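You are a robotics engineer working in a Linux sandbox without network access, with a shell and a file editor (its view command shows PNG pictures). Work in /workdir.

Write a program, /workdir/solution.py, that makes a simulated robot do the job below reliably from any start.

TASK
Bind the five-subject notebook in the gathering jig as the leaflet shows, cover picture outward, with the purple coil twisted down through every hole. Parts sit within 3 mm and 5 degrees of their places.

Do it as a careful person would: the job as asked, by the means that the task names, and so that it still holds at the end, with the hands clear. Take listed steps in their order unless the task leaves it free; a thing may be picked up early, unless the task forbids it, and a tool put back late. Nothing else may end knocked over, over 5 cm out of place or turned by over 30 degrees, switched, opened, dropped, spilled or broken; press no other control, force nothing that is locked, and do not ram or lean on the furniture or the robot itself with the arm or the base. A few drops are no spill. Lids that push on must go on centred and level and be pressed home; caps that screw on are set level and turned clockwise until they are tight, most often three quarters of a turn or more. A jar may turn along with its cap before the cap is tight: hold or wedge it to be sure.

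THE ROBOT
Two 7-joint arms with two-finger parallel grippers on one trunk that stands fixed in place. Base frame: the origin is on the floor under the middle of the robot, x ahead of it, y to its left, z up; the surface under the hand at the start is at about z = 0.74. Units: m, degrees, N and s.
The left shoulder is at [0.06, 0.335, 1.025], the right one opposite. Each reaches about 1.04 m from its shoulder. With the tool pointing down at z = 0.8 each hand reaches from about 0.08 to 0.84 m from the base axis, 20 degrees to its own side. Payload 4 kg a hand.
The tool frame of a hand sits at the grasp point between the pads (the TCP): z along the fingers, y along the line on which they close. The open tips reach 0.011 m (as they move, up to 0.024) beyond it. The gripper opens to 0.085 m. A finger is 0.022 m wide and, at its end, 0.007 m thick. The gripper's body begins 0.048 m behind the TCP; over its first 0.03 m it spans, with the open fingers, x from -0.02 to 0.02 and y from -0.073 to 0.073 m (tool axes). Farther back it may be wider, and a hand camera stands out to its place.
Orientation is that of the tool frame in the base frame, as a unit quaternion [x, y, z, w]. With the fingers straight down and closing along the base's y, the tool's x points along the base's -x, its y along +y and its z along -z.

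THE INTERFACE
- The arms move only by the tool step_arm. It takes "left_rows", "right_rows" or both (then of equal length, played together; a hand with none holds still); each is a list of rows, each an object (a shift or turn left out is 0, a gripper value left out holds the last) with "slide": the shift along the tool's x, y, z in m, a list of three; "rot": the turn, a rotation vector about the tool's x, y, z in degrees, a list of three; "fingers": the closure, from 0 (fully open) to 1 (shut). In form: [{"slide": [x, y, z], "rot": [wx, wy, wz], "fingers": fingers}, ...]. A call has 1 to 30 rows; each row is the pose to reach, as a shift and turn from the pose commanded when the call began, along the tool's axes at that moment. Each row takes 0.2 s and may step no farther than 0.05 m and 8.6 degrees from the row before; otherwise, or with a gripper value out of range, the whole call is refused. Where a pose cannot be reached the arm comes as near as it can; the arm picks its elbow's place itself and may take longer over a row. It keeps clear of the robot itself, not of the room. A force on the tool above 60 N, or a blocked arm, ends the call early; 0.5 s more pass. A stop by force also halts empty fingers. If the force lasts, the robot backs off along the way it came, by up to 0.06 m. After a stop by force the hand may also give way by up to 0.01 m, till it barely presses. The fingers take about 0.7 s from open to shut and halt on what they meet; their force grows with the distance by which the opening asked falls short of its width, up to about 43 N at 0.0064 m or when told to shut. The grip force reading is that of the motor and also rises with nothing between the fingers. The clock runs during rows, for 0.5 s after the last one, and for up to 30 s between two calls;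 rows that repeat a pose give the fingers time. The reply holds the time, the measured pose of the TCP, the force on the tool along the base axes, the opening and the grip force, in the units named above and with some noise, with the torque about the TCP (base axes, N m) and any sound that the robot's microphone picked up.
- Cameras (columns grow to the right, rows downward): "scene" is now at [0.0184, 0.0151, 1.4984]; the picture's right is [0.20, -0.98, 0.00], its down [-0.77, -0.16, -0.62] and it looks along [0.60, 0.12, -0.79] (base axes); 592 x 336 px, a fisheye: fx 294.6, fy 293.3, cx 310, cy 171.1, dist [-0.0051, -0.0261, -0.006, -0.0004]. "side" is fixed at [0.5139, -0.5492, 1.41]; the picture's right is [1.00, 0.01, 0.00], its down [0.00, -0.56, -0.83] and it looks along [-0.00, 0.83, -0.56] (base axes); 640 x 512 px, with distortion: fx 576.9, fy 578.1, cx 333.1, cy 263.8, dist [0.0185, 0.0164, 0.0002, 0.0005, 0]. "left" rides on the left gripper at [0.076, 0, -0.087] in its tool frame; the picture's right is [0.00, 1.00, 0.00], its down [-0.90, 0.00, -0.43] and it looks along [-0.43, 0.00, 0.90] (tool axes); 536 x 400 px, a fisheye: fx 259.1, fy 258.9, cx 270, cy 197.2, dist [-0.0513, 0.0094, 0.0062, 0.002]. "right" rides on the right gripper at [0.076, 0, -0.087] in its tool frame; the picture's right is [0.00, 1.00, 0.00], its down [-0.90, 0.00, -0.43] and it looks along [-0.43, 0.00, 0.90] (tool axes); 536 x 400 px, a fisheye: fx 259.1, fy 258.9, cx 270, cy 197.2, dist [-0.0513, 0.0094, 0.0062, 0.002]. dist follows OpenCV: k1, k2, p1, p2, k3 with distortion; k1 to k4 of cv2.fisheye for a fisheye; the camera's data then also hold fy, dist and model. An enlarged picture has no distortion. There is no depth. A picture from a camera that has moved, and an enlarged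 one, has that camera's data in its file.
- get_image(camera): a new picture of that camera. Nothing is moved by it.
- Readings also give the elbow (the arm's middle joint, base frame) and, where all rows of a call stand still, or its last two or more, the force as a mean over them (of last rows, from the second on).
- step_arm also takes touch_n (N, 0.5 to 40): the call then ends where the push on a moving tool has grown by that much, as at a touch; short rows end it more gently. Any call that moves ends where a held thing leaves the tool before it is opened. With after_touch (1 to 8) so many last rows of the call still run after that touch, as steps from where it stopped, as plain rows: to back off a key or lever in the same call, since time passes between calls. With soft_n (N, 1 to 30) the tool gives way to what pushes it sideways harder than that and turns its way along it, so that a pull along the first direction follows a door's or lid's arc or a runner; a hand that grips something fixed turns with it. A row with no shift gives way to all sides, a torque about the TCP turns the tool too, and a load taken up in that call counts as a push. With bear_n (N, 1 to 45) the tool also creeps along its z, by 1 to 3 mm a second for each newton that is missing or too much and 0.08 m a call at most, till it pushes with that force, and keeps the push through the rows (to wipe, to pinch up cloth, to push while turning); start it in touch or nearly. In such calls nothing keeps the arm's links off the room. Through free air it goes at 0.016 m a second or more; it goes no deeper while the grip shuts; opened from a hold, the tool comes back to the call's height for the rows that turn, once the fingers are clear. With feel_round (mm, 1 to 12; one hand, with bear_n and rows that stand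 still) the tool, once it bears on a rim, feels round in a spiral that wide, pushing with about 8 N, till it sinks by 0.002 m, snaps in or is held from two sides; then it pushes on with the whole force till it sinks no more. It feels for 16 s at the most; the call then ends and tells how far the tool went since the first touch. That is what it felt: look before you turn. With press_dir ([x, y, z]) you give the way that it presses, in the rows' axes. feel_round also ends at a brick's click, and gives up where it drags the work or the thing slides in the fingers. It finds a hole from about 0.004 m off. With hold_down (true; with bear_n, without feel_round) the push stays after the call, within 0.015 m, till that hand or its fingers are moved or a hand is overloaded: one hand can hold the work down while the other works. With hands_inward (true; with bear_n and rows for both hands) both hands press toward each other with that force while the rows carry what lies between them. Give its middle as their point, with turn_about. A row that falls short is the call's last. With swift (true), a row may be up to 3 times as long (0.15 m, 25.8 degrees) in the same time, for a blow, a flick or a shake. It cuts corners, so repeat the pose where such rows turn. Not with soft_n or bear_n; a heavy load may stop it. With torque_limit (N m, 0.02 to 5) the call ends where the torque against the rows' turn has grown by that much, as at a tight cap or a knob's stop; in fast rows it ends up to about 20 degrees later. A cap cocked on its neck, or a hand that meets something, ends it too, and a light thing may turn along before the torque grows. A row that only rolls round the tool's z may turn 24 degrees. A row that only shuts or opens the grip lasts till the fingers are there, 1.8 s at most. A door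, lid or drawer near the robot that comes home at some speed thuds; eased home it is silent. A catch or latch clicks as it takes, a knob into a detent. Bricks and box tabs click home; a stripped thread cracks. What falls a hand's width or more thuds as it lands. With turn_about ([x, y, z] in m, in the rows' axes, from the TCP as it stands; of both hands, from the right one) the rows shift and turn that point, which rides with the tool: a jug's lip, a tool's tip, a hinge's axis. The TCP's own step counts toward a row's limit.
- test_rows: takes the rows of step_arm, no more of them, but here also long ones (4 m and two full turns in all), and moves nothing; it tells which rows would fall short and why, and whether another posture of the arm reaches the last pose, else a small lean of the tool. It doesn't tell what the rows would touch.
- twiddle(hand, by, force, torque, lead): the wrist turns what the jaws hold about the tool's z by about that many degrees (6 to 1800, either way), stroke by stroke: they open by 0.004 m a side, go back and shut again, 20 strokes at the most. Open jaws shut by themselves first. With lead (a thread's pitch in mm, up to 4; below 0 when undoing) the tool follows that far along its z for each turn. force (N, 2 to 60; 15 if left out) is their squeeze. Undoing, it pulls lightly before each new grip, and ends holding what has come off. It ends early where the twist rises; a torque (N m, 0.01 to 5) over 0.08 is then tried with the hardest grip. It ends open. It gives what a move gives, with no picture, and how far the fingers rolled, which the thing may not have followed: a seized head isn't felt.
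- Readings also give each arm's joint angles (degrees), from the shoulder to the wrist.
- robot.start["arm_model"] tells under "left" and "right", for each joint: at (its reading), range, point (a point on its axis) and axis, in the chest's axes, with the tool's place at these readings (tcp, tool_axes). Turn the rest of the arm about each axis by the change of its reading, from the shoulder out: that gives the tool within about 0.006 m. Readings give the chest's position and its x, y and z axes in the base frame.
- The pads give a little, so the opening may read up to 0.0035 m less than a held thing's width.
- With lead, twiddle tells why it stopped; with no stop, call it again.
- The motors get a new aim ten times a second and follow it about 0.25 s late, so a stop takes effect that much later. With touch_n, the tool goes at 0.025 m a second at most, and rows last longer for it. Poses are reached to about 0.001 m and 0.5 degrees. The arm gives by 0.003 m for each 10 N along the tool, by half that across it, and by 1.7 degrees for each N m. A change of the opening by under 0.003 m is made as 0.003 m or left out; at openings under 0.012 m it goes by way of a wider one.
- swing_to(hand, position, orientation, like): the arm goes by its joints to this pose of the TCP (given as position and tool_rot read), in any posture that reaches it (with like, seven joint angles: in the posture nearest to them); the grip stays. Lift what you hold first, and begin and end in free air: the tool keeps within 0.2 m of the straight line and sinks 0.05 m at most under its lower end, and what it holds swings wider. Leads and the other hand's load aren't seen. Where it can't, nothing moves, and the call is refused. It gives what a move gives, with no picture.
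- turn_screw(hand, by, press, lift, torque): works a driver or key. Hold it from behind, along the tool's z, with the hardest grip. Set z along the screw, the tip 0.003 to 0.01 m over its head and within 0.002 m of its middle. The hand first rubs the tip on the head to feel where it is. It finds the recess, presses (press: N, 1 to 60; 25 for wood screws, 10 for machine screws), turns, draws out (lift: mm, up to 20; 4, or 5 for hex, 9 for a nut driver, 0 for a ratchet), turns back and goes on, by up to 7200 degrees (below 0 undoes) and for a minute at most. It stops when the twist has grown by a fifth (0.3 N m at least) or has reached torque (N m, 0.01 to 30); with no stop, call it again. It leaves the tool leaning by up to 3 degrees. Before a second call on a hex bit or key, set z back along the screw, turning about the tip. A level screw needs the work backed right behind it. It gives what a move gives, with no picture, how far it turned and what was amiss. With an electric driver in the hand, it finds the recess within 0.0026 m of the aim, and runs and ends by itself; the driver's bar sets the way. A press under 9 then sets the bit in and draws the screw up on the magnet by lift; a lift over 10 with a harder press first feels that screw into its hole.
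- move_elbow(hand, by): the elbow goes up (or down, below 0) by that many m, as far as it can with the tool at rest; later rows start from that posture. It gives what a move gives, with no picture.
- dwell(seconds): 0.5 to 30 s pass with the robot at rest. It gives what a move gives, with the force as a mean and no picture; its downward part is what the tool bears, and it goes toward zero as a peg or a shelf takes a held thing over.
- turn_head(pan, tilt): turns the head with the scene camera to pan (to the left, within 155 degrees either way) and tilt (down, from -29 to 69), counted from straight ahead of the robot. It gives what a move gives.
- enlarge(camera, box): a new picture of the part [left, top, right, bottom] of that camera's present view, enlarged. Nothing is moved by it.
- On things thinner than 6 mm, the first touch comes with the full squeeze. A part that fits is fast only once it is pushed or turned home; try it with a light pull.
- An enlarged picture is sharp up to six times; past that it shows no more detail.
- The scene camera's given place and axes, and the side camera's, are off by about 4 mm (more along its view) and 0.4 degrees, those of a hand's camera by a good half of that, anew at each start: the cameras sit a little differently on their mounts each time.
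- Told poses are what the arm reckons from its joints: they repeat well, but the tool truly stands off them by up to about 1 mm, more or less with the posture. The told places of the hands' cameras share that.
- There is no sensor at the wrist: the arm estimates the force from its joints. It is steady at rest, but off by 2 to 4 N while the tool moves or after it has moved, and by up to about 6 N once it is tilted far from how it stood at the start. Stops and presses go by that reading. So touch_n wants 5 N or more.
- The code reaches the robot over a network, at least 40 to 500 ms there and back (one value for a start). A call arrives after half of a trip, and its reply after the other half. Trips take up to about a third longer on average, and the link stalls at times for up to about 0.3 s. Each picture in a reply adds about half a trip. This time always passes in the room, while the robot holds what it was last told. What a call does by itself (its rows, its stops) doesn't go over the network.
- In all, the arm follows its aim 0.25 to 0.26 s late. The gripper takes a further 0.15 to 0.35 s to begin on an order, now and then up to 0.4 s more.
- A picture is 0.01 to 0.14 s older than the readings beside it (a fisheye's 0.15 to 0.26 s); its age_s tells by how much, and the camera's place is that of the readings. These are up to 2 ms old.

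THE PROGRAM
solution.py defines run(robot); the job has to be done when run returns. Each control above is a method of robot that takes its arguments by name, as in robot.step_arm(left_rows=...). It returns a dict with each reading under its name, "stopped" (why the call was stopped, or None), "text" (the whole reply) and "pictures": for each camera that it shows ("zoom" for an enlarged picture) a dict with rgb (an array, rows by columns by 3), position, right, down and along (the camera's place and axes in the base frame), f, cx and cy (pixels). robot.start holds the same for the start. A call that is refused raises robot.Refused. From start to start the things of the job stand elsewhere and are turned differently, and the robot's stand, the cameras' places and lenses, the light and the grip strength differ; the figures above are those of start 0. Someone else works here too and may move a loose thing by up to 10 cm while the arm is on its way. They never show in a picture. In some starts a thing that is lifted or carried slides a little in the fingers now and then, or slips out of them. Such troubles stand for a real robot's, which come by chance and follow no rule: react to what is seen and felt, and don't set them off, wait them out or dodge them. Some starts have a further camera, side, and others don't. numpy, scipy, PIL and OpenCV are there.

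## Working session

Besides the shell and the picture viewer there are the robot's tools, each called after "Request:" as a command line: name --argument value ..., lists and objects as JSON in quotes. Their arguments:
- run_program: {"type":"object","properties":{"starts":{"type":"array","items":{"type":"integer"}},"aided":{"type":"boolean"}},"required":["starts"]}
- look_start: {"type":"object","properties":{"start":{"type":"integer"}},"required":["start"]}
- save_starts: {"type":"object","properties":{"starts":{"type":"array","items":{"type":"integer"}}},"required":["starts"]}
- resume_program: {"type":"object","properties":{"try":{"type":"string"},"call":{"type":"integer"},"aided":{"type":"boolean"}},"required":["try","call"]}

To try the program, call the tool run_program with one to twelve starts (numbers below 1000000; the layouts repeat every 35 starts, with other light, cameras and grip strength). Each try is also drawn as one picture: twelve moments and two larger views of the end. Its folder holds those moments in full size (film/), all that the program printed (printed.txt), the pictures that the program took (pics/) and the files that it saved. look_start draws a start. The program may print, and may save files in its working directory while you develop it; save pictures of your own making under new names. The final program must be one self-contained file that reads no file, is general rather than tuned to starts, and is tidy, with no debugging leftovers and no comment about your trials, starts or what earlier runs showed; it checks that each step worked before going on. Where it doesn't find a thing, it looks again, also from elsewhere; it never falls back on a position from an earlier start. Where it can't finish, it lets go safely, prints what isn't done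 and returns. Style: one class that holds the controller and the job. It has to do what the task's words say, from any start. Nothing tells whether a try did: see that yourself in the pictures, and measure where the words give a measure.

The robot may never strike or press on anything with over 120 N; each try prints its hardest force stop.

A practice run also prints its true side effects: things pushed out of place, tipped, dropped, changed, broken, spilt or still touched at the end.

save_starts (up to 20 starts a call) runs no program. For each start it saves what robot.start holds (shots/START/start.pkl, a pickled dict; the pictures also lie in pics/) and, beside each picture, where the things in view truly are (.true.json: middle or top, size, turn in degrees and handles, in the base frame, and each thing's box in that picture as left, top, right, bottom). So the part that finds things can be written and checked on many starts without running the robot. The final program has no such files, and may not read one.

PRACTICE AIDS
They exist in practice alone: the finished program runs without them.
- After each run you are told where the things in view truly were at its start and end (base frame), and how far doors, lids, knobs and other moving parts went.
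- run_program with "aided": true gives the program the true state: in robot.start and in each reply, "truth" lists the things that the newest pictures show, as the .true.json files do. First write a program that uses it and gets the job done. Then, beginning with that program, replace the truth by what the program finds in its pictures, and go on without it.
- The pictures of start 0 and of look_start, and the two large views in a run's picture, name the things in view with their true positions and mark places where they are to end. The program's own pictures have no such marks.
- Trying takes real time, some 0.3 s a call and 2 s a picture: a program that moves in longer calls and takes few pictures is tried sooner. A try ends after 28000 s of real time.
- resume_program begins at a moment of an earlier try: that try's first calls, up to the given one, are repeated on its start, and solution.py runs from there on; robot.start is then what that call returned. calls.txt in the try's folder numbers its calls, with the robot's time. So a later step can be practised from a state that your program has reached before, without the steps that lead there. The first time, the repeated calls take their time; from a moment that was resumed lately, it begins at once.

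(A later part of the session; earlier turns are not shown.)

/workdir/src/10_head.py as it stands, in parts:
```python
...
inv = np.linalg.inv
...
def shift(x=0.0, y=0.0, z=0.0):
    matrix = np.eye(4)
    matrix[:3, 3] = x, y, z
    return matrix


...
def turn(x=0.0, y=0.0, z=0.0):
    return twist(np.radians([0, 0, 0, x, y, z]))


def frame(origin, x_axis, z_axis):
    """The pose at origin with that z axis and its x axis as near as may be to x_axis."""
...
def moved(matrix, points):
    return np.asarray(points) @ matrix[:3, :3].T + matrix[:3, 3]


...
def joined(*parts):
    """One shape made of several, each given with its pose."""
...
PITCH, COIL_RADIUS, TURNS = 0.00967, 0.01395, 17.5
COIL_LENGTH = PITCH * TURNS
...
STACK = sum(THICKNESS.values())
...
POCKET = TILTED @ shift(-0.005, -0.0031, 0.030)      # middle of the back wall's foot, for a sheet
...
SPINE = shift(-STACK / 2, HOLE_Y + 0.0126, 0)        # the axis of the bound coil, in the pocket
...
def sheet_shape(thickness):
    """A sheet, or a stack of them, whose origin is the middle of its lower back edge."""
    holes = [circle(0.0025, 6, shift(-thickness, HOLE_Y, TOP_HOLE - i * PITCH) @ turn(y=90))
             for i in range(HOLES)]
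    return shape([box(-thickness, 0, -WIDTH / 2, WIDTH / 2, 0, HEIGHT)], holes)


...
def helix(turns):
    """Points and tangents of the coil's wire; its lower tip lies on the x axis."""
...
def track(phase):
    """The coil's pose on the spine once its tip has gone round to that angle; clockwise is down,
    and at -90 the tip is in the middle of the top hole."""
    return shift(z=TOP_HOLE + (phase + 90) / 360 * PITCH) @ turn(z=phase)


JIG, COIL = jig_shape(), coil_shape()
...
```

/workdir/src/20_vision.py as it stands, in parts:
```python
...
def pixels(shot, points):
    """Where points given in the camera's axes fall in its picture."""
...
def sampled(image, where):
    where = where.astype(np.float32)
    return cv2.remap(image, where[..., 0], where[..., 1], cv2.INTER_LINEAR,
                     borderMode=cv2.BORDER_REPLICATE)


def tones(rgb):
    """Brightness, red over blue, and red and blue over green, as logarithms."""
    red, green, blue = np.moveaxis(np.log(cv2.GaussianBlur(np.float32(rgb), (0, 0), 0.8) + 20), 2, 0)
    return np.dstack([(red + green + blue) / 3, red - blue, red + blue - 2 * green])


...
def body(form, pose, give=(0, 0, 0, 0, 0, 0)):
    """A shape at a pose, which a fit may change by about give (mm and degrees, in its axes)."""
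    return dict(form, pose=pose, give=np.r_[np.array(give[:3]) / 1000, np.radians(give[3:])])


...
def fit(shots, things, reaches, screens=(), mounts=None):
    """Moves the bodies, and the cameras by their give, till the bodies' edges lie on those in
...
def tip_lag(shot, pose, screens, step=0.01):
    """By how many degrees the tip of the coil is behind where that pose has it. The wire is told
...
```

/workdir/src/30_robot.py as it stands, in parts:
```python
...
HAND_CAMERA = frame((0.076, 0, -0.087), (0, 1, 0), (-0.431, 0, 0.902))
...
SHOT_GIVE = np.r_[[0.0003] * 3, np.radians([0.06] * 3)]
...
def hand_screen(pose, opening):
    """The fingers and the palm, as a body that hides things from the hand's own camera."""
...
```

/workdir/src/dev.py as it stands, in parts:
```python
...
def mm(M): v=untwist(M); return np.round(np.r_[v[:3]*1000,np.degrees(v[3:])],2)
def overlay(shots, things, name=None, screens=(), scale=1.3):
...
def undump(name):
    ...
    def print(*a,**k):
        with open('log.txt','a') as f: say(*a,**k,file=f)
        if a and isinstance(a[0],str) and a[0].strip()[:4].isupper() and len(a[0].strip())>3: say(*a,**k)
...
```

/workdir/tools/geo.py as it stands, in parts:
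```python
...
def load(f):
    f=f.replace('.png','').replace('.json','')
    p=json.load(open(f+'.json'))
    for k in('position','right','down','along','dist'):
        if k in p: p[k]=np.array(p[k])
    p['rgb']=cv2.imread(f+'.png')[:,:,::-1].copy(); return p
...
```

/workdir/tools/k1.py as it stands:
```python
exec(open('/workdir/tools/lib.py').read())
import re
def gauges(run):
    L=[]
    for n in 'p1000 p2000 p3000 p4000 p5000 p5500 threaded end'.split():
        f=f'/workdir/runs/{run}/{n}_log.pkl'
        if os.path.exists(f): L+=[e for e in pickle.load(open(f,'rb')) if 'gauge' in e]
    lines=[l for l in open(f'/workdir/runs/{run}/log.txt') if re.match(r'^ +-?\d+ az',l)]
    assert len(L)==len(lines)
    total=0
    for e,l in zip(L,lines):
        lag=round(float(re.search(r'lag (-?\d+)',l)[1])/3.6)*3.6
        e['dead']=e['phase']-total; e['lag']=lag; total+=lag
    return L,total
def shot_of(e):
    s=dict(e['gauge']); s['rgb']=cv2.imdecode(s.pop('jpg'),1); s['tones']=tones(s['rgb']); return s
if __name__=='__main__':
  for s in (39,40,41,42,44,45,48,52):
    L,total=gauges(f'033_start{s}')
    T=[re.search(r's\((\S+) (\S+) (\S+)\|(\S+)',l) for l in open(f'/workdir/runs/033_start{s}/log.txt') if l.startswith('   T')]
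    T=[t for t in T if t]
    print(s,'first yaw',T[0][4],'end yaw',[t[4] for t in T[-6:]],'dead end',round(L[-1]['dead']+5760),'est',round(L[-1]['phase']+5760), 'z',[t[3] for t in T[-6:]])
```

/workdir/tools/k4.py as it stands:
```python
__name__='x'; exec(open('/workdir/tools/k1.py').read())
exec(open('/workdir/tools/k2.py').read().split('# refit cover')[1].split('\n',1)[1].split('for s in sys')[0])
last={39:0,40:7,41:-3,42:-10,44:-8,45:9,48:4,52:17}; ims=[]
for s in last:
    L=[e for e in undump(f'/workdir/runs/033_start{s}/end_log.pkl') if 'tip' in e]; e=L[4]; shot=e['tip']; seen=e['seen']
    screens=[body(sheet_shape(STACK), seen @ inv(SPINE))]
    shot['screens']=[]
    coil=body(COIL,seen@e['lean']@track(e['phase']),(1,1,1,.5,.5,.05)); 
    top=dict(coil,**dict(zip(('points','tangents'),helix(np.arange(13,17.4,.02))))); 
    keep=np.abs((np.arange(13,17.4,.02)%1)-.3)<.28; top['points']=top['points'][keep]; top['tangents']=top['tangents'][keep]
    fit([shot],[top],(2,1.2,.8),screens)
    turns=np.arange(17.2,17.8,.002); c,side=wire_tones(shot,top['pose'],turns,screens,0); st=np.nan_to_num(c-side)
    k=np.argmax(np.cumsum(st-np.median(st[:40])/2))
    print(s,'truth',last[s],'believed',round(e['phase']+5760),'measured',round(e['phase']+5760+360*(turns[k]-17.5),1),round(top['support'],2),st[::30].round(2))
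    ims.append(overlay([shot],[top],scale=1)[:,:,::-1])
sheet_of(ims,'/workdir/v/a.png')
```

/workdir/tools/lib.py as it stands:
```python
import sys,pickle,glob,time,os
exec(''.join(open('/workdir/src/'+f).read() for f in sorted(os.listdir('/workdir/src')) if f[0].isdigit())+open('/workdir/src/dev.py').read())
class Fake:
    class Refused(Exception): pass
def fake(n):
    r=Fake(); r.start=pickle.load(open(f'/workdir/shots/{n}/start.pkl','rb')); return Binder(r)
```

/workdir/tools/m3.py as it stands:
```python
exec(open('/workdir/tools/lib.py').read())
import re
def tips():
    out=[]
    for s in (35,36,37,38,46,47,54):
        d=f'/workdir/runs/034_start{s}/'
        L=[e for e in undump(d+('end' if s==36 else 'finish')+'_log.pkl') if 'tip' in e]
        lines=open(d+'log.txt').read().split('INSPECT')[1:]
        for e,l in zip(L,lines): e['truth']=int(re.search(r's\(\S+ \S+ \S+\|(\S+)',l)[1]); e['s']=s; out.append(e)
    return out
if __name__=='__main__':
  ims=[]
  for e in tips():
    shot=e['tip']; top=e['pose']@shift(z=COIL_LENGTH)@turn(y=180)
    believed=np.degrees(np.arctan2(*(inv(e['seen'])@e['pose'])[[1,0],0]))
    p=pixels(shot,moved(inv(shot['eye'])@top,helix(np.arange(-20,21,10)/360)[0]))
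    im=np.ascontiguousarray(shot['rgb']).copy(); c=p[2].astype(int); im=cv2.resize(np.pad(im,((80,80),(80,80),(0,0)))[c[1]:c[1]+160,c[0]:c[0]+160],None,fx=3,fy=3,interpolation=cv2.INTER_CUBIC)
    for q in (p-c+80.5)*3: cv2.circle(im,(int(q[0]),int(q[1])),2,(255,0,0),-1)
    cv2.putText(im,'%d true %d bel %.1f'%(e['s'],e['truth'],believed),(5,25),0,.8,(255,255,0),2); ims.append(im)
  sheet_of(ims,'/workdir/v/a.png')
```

View /workdir/v/a.png

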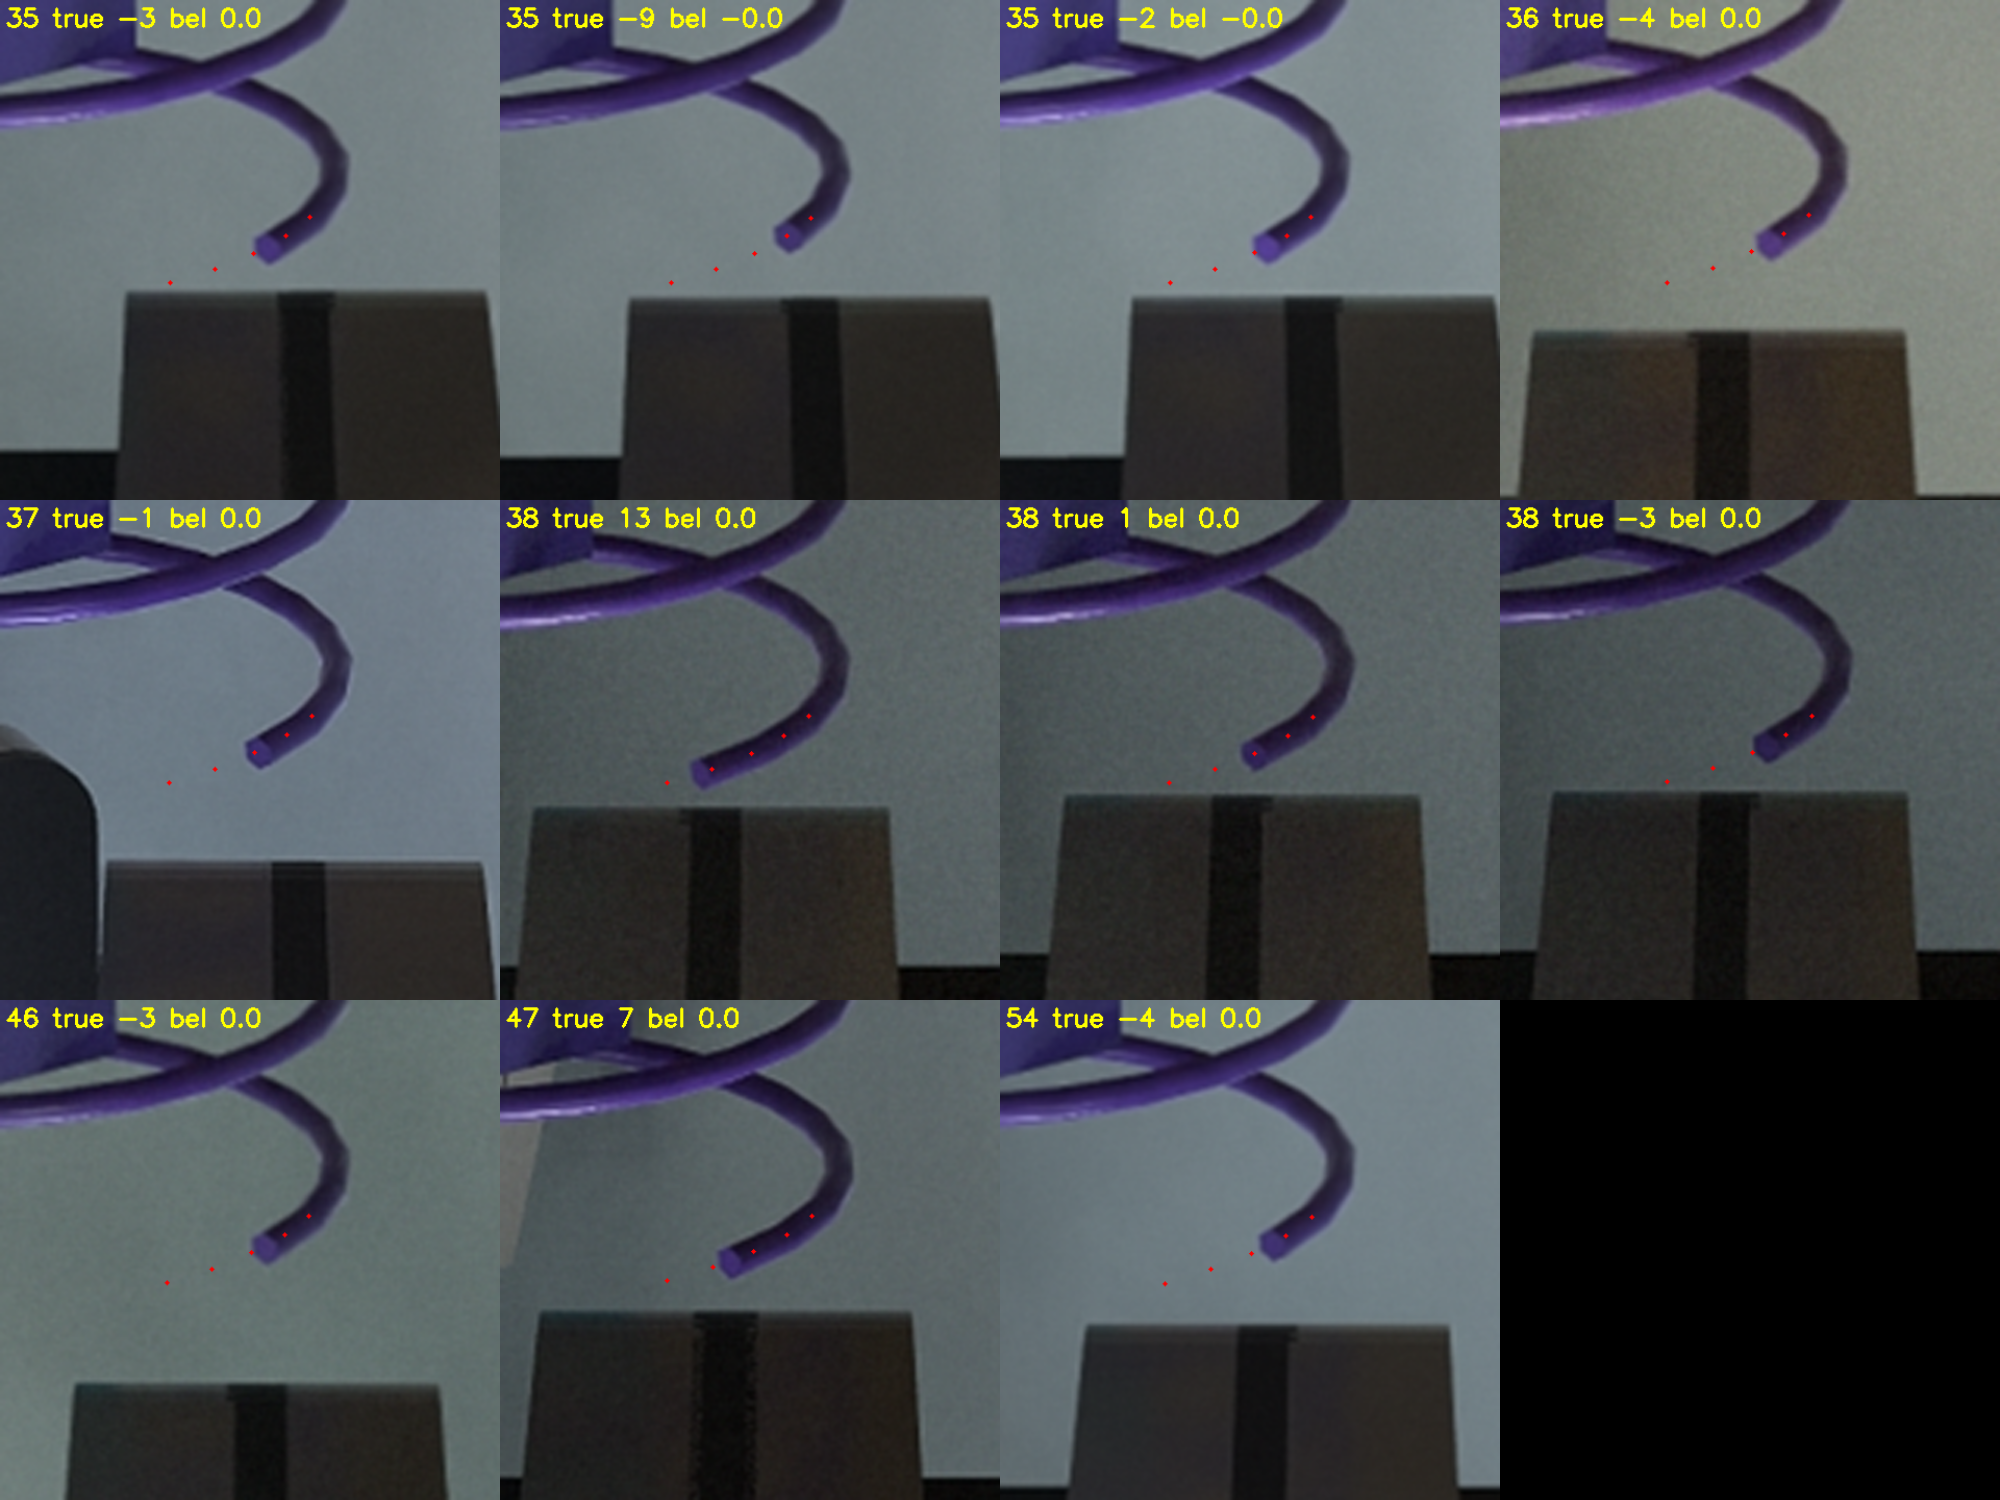

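```bash
cd /workdir; cat > tools/m4.py <<'E'
exec(open('/workdir/tools/m3.py').read().split('if __name__')[0])
def spin_of(shot,pose):
    angles=np.arange(-60,60,0.5)
    where=pixels(shot,moved(inv(shot['eye'])@pose,helix(TURNS+angles/360)[0][None]))
    purple=sampled(shot['tones'],where)[0][:,2]
    level=(np.median(purple[:30])+np.median(purple[-30:]))/2
    return angles[np.cumsum(purple-level).argmax()]-3,purple[::20].round(2)
for e in tips():
    shot=e['tip']; top=e['pose']@shift(z=COIL_LENGTH)@turn(y=180); screens=[body(sheet_shape(STACK), e['seen'] @ inv(SPINE))]
    print(e['s'],e['truth'],round(-tip_lag(shot,top,screens,.002),1),round(-tip_lag(dict(shot,screens=[]),top,screens,.002),1),*spin_of(shot,e['pose']))
last={39:0,40:7,41:-3,42:-10,44:-8,45:9,48:4,52:17}
for s in last:
    L=[e for e in undump(f'/workdir/runs/033_start{s}/end_log.pkl') if 'tip' in e]; e=L[4]; shot=e['tip']; seen=e['seen']
    screens=[body(sheet_shape(STACK), seen @ inv(SPINE))]
    coil=body(COIL,seen@e['lean']@track(e['phase']),(1,1,1,.3,.3,.05)); fit([shot],[coil],(2,1.2,.8),screens)
    r=spin_of(shot,coil['pose']); print(s,last[s],round(e['phase']+5760+r[0],1),r[1])
E
python3 tools/m4.py
```

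```text
35 -3 -0.0 -0.0 -3.5 [ 0.41  0.4   0.43  0.48  0.62  0.68  0.15 -0.06 -0.07 -0.07 -0.07 -0.07]
35 -9 -3.6 -3.6 -9.5 [ 0.41  0.35  0.44  0.56  0.57  0.79 -0.07 -0.07 -0.07 -0.06 -0.06 -0.07]
35 -2 -0.0 -0.0 -3.0 [ 0.37  0.36  0.46  0.5   0.63  0.7   0.26 -0.07 -0.07 -0.07 -0.08 -0.07]
36 -4 -0.0 -0.0 -4.5 [ 0.43  0.38  0.46  0.5   0.67  0.82 -0.06 -0.1  -0.11 -0.09 -0.1  -0.12]
37 -1 2.2 2.2 -1.0 [ 0.45  0.41  0.44  0.53  0.65  0.69  0.82 -0.03 -0.03 -0.04  0.    0.05]
38 13 15.1 15.1 12.0 [ 0.39  0.39  0.45  0.55  0.62  0.76  0.71  0.9  -0.09 -0.07 -0.07 -0.08]
38 1 3.6 3.6 0.5 [ 0.31  0.3   0.34  0.56  0.61  0.67  0.9  -0.06 -0.06 -0.08 -0.12 -0.07]
38 -3 -0.0 -0.0 -3.5 [ 0.35  0.36  0.41  0.43  0.67  0.6   0.11 -0.08 -0.06 -0.06 -0.07 -0.08]
46 -3 -0.0 -0.0 -3.0 [ 0.34  0.35  0.39  0.48  0.53  0.59  0.12 -0.12 -0.11 -0.12 -0.13 -0.13]
47 7 -0.0 8.6 6.0 [ 0.36  0.34  0.39  0.53  0.62  0.75  0.78 -0.03 -0.09 -0.09 -0.08 -0.08]
54 -4 -0.0 -0.0 -5.5 [ 0.36  0.3   0.46  0.52  0.66  0.79 -0.05 -0.07 -0.06 -0.06 -0.06 -0.06]
39 0 -1.0 [ 0.42  0.48  0.44  0.46  0.54  0.52  0.62 -0.12 -0.02  0.01  0.04 -0.05]
40 7 4.7 [ 0.66  0.67  0.58  0.62  0.63  0.69  0.68  0.02 -0.03 -0.04 -0.03 -0.02]
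41 -3 -3.5 [ 0.61  0.6   0.58  0.64  0.64  0.66  0.18 -0.04 -0.04 -0.07  0.01 -0.02]
42 -10 -10.5 [ 0.52  0.59  0.61  0.64  0.62  0.83 -0.07 -0.09 -0.07  0.   -0.01 -0.03]
44 -8 -10.0 [ 0.64  0.61  0.57  0.58  0.62  0.9  -0.   -0.   -0.05 -0.02 -0.01 -0.03]
45 9 8.0 [ 0.56  0.69  0.57  0.61  0.6   0.67  0.74  0.8   0.03  0.04 -0.06 -0.1 ]
48 4 -7.9 [ 0.59  0.49  0.47  0.52  0.64  0.58 -0.05 -0.05 -0.07 -0.02 -0.07  0.02]
52 17 15.0 [ 0.42  0.56  0.55  0.56  0.59  0.63  0.63  0.74 -0.05 -0.04 -0.01 -0.02]
```

```bash
cd /workdir; python3 tools/k4.py | cut -c1-70; cat > /tmp/a.py <<'E'
exec(open('/workdir/tools/lib.py').read())
L=[e for e in undump(f'/workdir/runs/033_start48/end_log.pkl') if 'tip' in e]; e=L[4]; shot=e['tip']; seen=e['seen']
screens=[body(sheet_shape(STACK), seen @ inv(SPINE))]
coil=body(COIL,seen@e['lean']@track(e['phase']),(1,1,1,.3,.3,.05)); fit([shot],[coil],(2,1.2,.8),screens); print(coil['support'],e['phase']+5760)
overlay([shot],[coil],'/workdir/v/a.png',screens)
E
python3 /tmp/a.py
```

```text
39 truth 0 believed 0 measured 1.4 0.94 [-0.11  1.26  0.17  1.1   1.18
40 truth 7 believed 1 measured 7.0 0.89 [-0.37  1.26  0.04  1.2   1.16
41 truth -3 believed 0 measured -0.7 0.92 [ 0.73  1.27  0.13  1.16  1.
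42 truth -10 believed 0 measured -7.9 0.92 [ 0.76  1.26 -0.    1.22  1
44 truth -8 believed 0 measured -7.2 0.9 [ 0.91  1.31  0.01  1.14  1.1
45 truth 9 believed 0 measured 10.1 0.92 [0.79 1.17 0.08 1.09 1.2  1.1
48 truth 4 believed 4 measured -5.0 0.89 [ 0.69  1.23  0.57  1.04  1.1
52 truth 17 believed 0 measured 18.0 0.88 [-0.14  1.28  0.03  1.16  1.
0.3333333333333333 3.6000000000958607
```

View /workdir/v/a.png

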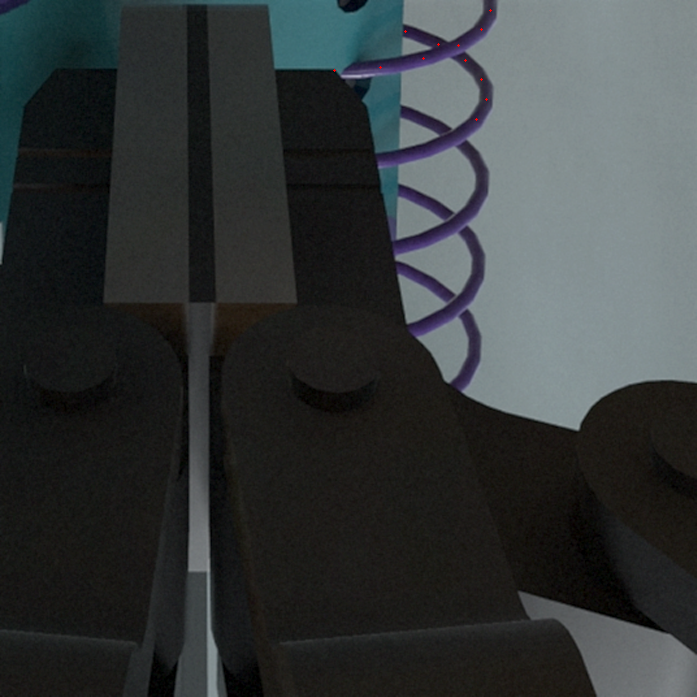

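```bash
cd /workdir/runs; grep -B5 -A14 "^STOPPED" 034_start47/log.txt | cut -c1-200; grep -h -B1 -A3 "^STOPPED" 033*/log.txt | cut -c1-200; sed -n '134,175p' 034_start35/log.txt | cut -c1-170
```

```text
anchor [-0.64 -1.38  0.08 -0.16  0.3   0.15] 0.77
   [n053 t1023]
regrip 0.2448 15.0 [-1.0, 55.2, -21.6, 32.4, 2.5, 95.9, 56.9]
 -2527 az -130 coil [-1.2  1.6 -0.7 -1.5  2.2] 0.95 cover [-0.5  0.7  0.3] 0.95 lag 0 F [0.3, -3.7, -1.0] w 0.0293 t 1034.4
 -2587 az -190 coil [ 3.4 -1.6  1.   0.3 -0.3] 0.88 cover [-1.5  4.   0.5] 0.90 lag 0 F [3.6, -0.9, -1.9] w 0.0293 t 1038.0
STOPPED sweep stopped in row 10 (left hand): the held thing left the tool; the commanded pose is now the measured one
 -2647 az -250 coil [ 2.  -1.4  2.1  2.3  0.6] 0.76 cover [-1.8  2.2  0.7] 0.70 lag 0 F [0.7, -2.0, 1.2] w 0.0271 t 1041.5
regrip 0.2415 15.0 [-3.8, 51.5, -23.1, 40.5, 2.0, 89.0, 49.5]
 -2647 az -130 coil [ 2.1  2.   0.1 -0.6  0.2] 0.98 cover [-0.6  4.6  0.3] 0.89 lag 0 F [0.6, -0.4, -0.3] w 0.0293 t 1053.4
 -2674 az -190 coil [ 1.4 -0.3  1.9  0.2 -0.5] 0.95 cover [-1.2  3.8  0.6] 0.98 lag 32 F [2.3, -2.1, -1.6] w 0.0293 t 1057.0
BACK -2674 32 0.0035
   T b(-1.1 1.1 -0.5|0 80) p(-3.2 1.1 0.2|0 80) p(-5.2 1.1 -0.2|0 80) p(-8.1 0.1 -0.7|0 80) p(-10.3 0.1 -0.1|0 80) p(-12.2 1.1 -0.4|0 80) f(-15.4 4.1 0.0|1 80) s(-6.0 58.1 85.0|249 93)
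 -2614 az -130 coil [-1.8  1.3  1.2  0.1 -0.3] 0.98 cover [-0.5  0.9  0.4] 0.95 lag 0 F [-0.8, 0.5, -3.4] w 0.0293 t 1060.9
 -2649 az -190 coil [-1.   0.3  0.7  0.4  0.4] 0.96 cover [-0.3  1.   0.6] 0.95 lag 25 F [1.0, -1.5, -0.4] w 0.0293 t 1064.5
BACK -2649 25 0.0009
   T b(-1.1 2.1 -0.5|0 80) p(-3.0 1.1 -0.8|0 80) p(-5.2 0.1 -0.2|0 80) p(-8.1 0.1 -0.7|0 80) p(-10.3 0.1 -0.1|0 80) p(-13.2 1.1 -0.6|0 80) f(-15.2 1.1 -0.9|0 80) s(-7.8 58.1 83.6|249 94)
 -2589 az -130 coil [-1.4  1.   0.7  0.3 -0.3] 0.96 cover [-0.2  0.9  0.5] 0.97 lag 0 F [0.2, -1.0, 0.8] w 0.0293 t 1068.4
 -2649 az -190 coil [0.2 0.5 0.4 0.4 0. ] 0.93 cover [-0.2  0.4  0.6] 0.93 lag 0 F [0.6, -3.4, -1.2] w 0.0293 t 1071.9
 -2702 az -250 coil [-1.5  0.5 -0.  -0.2 -0.2] 0.98 cover [-0.4  1.4  0.5] 0.94 lag 7 F [0.2, -2.9, -0.7] w 0.0293 t 1075.5
regrip 0.2401 15.0 [-2.0, 55.3, -21.7, 34.0, 1.7, 95.0, 57.2]
saved start_coil 438.8
   -59 az -186 coil [ 1.5  0.4  0.1  0.4 -0.4] 0.98 cover [ 0.7  0.1 -0.2] 0.94 lag 0 F [-0.2, 0.1, -0.1] w 0.0296 t 442.1
   T b(-1.1 1.1 -0.5|0 80) p(-3.0 0.1 -0.8|0 80) p(-6.2 0.1 -0.4|0 80) p(-8.1 0.1 -0.7|0 80) p(-10.3 0.1 -0.1|0 80) p(-13.2 0.1 -0.6|0 80) f(-15.4 0.1 0.0|0 80) s(-7.8 58
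saved p0 442.1
  -119 az -246 coil [ 0.8  1.1 -0.4  0.5 -0. ] 0.99 cover [ 0.8 -0.  -0.1] 0.95 lag 0 F [0.0, -0.3, 0.1] w 0.0296 t 445.6
regrip 0.3094 15.0 [-14.7, 41.9, -31.8, 55.5, -6.1, 79.8, 56.2]
  -119 az -130 coil [ 0.4  0.9 -0.1  0.6  0.1] 0.98 cover [ 0.9  0.1 -0.2] 0.95 lag 0 F [0.4, 0.7, 0.8] w 0.0296 t 458.9
  -183 az -190 coil [ 1.4 -0.6  0.4 -0.  -0.2] 0.94 cover [ 1.2  1.  -0. ] 0.98 lag -3 F [0.6, 0.8, 0.5] w 0.0296 t 462.2
  -243 az -250 coil [ 1.6  0.7  0.8  0.2 -0. ] 0.97 cover [ 1.   1.9 -0. ] 0.96 lag 0 F [0.2, 0.2, 0.7] w 0.0296 t 465.6
regrip 0.3061 15.0 [-1.6, 49.7, -25.8, 33.6, 4.8, 101.3, 53.4]
  -243 az -130 coil [1.2 1.3 0.9 0.3 0. ] 0.99 cover [1.  1.9 0. ] 0.98 lag 0 F [-0.5, 0.7, 1.2] w 0.0296 t 479.1
  -303 az -190 coil [ 1.3  0.4  1.3  0.2 -0.3] 0.96 cover [0.9 1.7 0.1] 0.95 lag 0 F [0.0, 0.4, 1.0] w 0.0296 t 482.4
  -363 az -250 coil [ 1.   0.5  1.   0.1 -0.3] 0.95 cover [0.8 1.4 0. ] 0.97 lag 0 F [-0.6, 0.0, 0.5] w 0.0296 t 485.7
regrip 0.3029 15.0 [-2.0, 48.5, -24.5, 36.4, 3.5, 99.2, 54.3]
  -363 az -130 coil [ 0.8  0.6  0.8  0.3 -0.2] 0.95 cover [ 1.1  1.7 -0.1] 0.97 lag 0 F [-0.7, 0.0, 0.3] w 0.0293 t 498.8
  -423 az -190 coil [ 1.2  0.2  2.   0.2 -0.2] 0.95 cover [0.1 1.9 0. ] 0.97 lag 0 F [0.7, 0.9, 1.1] w 0.0293 t 502.1
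  -483 az -250 coil [-0.2  1.2  0.3  0.4 -0. ] 0.98 cover [ 1.2  1.5 -0.1] 0.95 lag 0 F [0.3, 0.1, 1.8] w 0.0293 t 505.5
regrip 0.2997 15.0 [-2.1, 48.5, -24.9, 37.3, 3.9, 98.6, 53.9]
  -483 az -130 coil [0.6 0.4 0.7 0.4 0.1] 0.98 cover [1.2 1.5 0. ] 0.96 lag 0 F [0.3, 0.5, 0.6] w 0.0296 t 519.4
  -543 az -190 coil [ 0.5  0.7  1.2 -0.2 -0.2] 0.95 cover [0.8 1.4 0.2] 0.96 lag 0 F [-0.7, 0.4, 0.1] w 0.0296 t 522.7
  -603 az -250 coil [ 0.2  1.3  0.8  0.6 -0. ] 0.99 cover [0.9 1.2 0.1] 0.98 lag 0 F [0.2, 0.2, 0.7] w 0.0296 t 526.0
regrip 0.2964 15.0 [-2.1, 48.8, -25.3, 37.4, 4.3, 98.5, 53.9]
  -603 az -130 coil [ 0.6  0.8 -0.2  0.4  0. ] 0.99 cover [ 0.9  1.1 -0.1] 0.95 lag 0 F [0.4, -0.2, 0.3] w 0.03 t 539.1
  -663 az -190 coil [-0.9 -0.1  1.3 -0.1  0.2] 0.96 cover [0.8 0.9 0.2] 0.98 lag 0 F [-0.7, 1.0, 0.5] w 0.0296 t 542.5
  -723 az -250 coil [ 1.  -0.8  1.2 -0.3 -0.2] 0.95 cover [0.7 0.7 0.2] 0.96 lag 0 F [0.0, 0.0, 0.0] w 0.0296 t 545.9
regrip 0.2932 15.0 [-2.9, 48.4, -25.9, 38.9, 3.9, 97.1, 54.0]
  -723 az -130 coil [0.1 0.3 1.1 0.2 0.1] 0.95 cover [0.9 1.1 0.2] 0.97 lag 0 F [0.8, -0.9, 1.4] w 0.0293 t 559.6
  -783 az -190 coil [ 0.2  0.2  1.1  0.3 -0. ] 0.96 cover [0.8 0.8 0.2] 0.98 lag 0 F [-0.4, 1.0, 0.9] w 0.0293 t 562.9
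  -843 az -250 coil [-0.2  0.1  1.3 -0.1 -0. ] 0.95 cover [0.7 0.9 0.1] 0.97 lag 0 F [0.1, 0.1, 0.2] w 0.0293 t 566.3
regrip 0.29 15.0 [-2.8, 48.2, -24.5, 39.8, 2.7, 96.5, 54.3]
  -843 az -130 coil [ 0.1 -0.   1.2 -0.   0.1] 0.95 cover [0.9 1.2 0.1] 0.97 lag 0 F [0.7, 1.0, 1.6] w 0.0296 t 579.6
  -907 az -190 coil [-0.9  0.1  1.1  0.3  0.3] 0.96 cover [0.8 1.  0.2] 0.96 lag -3 F [-1.0, 0.5, 1.2] w 0.0296 t 583.0
  -967 az -250 coil [ 0.2 -0.2  0.8  0.   0.2] 0.95 cover [0.7 0.8 0.2] 0.97 lag 0 F [0.7, 0.3, -0.4] w 0.0296 t 586.3
regrip 0.2867 15.0 [-3.4, 48.2, -25.5, 40.8, 3.1, 95.5, 54.2]
  -967 az -130 coil [0.1 0.1 0.5 0.  0.3] 0.94 cover [0.9 1.  0.1] 0.96 lag 0 F [0.7, -0.4, 1.2] w 0.0296 t 599.4
 -1027 az -190 coil [-0.2  0.4  1.3 -0.1 -0. ] 0.96 cover [0.8 0.9 0.1] 0.94 lag 0 F [0.3, 0.0, -0.3] w 0.0296 t 602.8
 -1087 az -250 coil [-1.3 -0.1  0.2  0.   0.2] 0.97 cover [0.8 0.9 0.1] 0.93 lag 0 F [0.0, 0.3, 0.2] w 0.0296 t 606.0
regrip 0.2834 15.0 [-3.7, 47.8, -26.0, 42.0, 3.5, 94.6, 54.3]
 -1087 az -130 coil [-0.3 -0.3  0.9  0.2  0.5] 0.96 cover [1.  1.  0.1] 0.95 lag 0 F [-0.7, -0.3, 1.6] w 0.0293 t 619.8
 -1147 az -190 coil [ 0.   0.5  0.8 -0.2  0.2] 0.98 cover [0.9 0.9 0.2] 0.97 lag 0 F [0.2, -0.1, 0.7] w 0.0293 t 623.1
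 -1207 az -250 coil [ 0.5 -0.   2.1 -0.2 -0.3] 0.96 cover [-1.   1.4  0.1] 0.95 lag 0 F [-0.5, -0.3, 0.6] w 0.0293 t 626.4
regrip 0.2802 15.0 [-3.5, 47.6, -24.8, 42.8, 2.5, 93.9, 54.8]
```

```bash
cd /workdir; cat > tools/m5.py <<'E'
exec(open('/workdir/tools/lib.py').read())
import json,re
ims=[]
for s in (35,36,37,38,46,47,54):
    d=f'/workdir/runs/034_start{s}/'; st=pickle.load(open(d+'twist_in.pkl','rb'))
    calls={int(l.split()[0]):float(l.split()[1]) for l in open(d+'calls.txt') if l[0].isdigit()}
    fs=[f for f in sorted(os.listdir(d+'pics')) if f.endswith('right.png')][-2:]
    seen0=st['jigs']['right']@POCKET@SPINE; form=joined((JIG, inv(POCKET @ SPINE))); start=pickle.load(open(d+'start_coil.pkl','rb'))['seen']
    for f in fs:
        p=json.load(open(d+'pics/'+f[:-3]+'json')); p['rgb']=np.ascontiguousarray(cv2.imread(d+'pics/'+f)[:,:,::-1])
        told=frame(p['position'],p['right'],p['along'])
        shot=dict(p,camera='right',eye=told@st['mount']['right'],tones=tones(p['rgb']),give=SHOT_GIVE,arms=np.zeros((0,4)),screens=[hand_screen(told@inv(HAND_CAMERA),0)])
        scr=[body(sheet_shape(STACK - 0.0025), start @ inv(SPINE))]
        rough=body(form,start,(2,2,2,.4,.4,.4)); fit([dict(shot)],[rough],(4,3,2),scr)
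        sight=shot['eye'][:3,3]-moved(rough['pose'],(-.01,-.03,.05)); sight/=np.linalg.norm(sight); res=[]
        for dd in range(-8,9,2):
            th=body(form,shift(*sight*dd/1000)@rough['pose'],(1,1,1,.4,.4,.4))
            fit([dict(shot)],[th],(1.2,1.2,.8,.6),scr); res.append(th)
        sup=np.round([r['support'] for r in res],2); res.sort(key=lambda t:-t['support']); M=shift(z=.07)
        print(s,f,mm(inv(M)@inv(start)@res[0]['pose']@M),sup,'used',mm(inv(M)@inv(start)@st['seen']@M)[:3])
        if s in(54,46): ims.append(overlay([shot],res[:1],screens=scr,scale=1.7))
cv2.imwrite('/workdir/v/a.png',np.vstack([np.hstack(ims[:2]),np.hstack(ims[2:])]))
E
python3 tools/m5.py
```

```text
35 488_right.png [ 0.62 -1.4  -0.34 -0.44  0.32  0.37] [0.46 0.47 0.44 0.66 0.77 0.77 0.58 0.57 0.45] used [ 0.36 -1.4  -0.18]
35 754_right.png [ 1.06 -1.54  0.62 -0.11  0.19  0.09] [0.6  0.63 0.62 0.82 0.86 0.85 0.72 0.63 0.65] used [ 0.36 -1.4  -0.18]
36 522_right.png [ 0.22 -1.35  0.13 -0.49  0.1  -0.07] [0.37 0.46 0.49 0.56 0.76 0.82 0.68 0.57 0.43] used [ 0.17 -0.92  0.29]
36 784_right.png [ 0.74 -1.58  0.74 -0.11  0.2  -0.06] [0.45 0.51 0.66 0.68 0.62 0.93 0.93 0.69 0.59] used [ 0.17 -0.92  0.29]
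37 493_right.png [-0.96 -1.24  0.2  -0.28  0.18 -0.01] [0.4  0.54 0.5  0.76 0.84 0.86 0.62 0.58 0.39] used [-0.65 -0.88  0.16]
37 789_right.png [ 0.12 -0.68  0.61 -0.1   0.17 -0.13] [0.61 0.68 0.71 0.69 0.93 0.93 0.87 0.66 0.65] used [-0.65 -0.88  0.16]
38 494_right.png [ 0.2  -1.44 -0.51 -0.06  0.07  0.22] [0.41 0.46 0.49 0.66 0.79 0.8  0.65 0.61 0.41] used [ 0.17 -1.01 -0.44]
38 760_right.png [ 0.07 -1.29 -0.35  0.18  0.14  0.24] [0.48 0.64 0.65 0.56 0.82 0.91 0.8  0.58 0.59] used [ 0.17 -1.01 -0.44]
46 509_right.png [ 0.51 -1.86 -0.53 -0.11  0.04  0.43] [0.45 0.47 0.47 0.61 0.75 0.74 0.54 0.54 0.31] used [ 0.42 -1.86 -0.39]
46 765_right.png [ 0.91 -1.7   0.64  0.19 -0.13  0.12] [0.57 0.62 0.58 0.85 0.86 0.84 0.65 0.58 0.56] used [ 0.42 -1.86 -0.39]
47 529_right.png [-0.58 -1.64  0.1  -0.17  0.3  -0.02] [0.35 0.51 0.53 0.6  0.79 0.87 0.83 0.65 0.38] used [-0.28 -1.19  0.08]
47 808_right.png [-0.05 -1.74  0.71  0.15  0.34  0.06] [0.55 0.53 0.65 0.71 0.68 0.94 0.94 0.84 0.61] used [-0.28 -1.19  0.08]
54 516_right.png [-0.28 -1.96 -0.66 -0.36 -0.02  0.27] [0.33 0.37 0.44 0.56 0.56 0.78 0.81 0.62 0.56] used [-0.33  0.92 -0.54]
54 772_right.png [ 0.07 -1.76  0.18 -0.01 -0.01  0.23] [0.57 0.46 0.67 0.7  0.82 0.86 0.86 0.69 0.6 ] used [-0.33  0.92 -0.54]
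```

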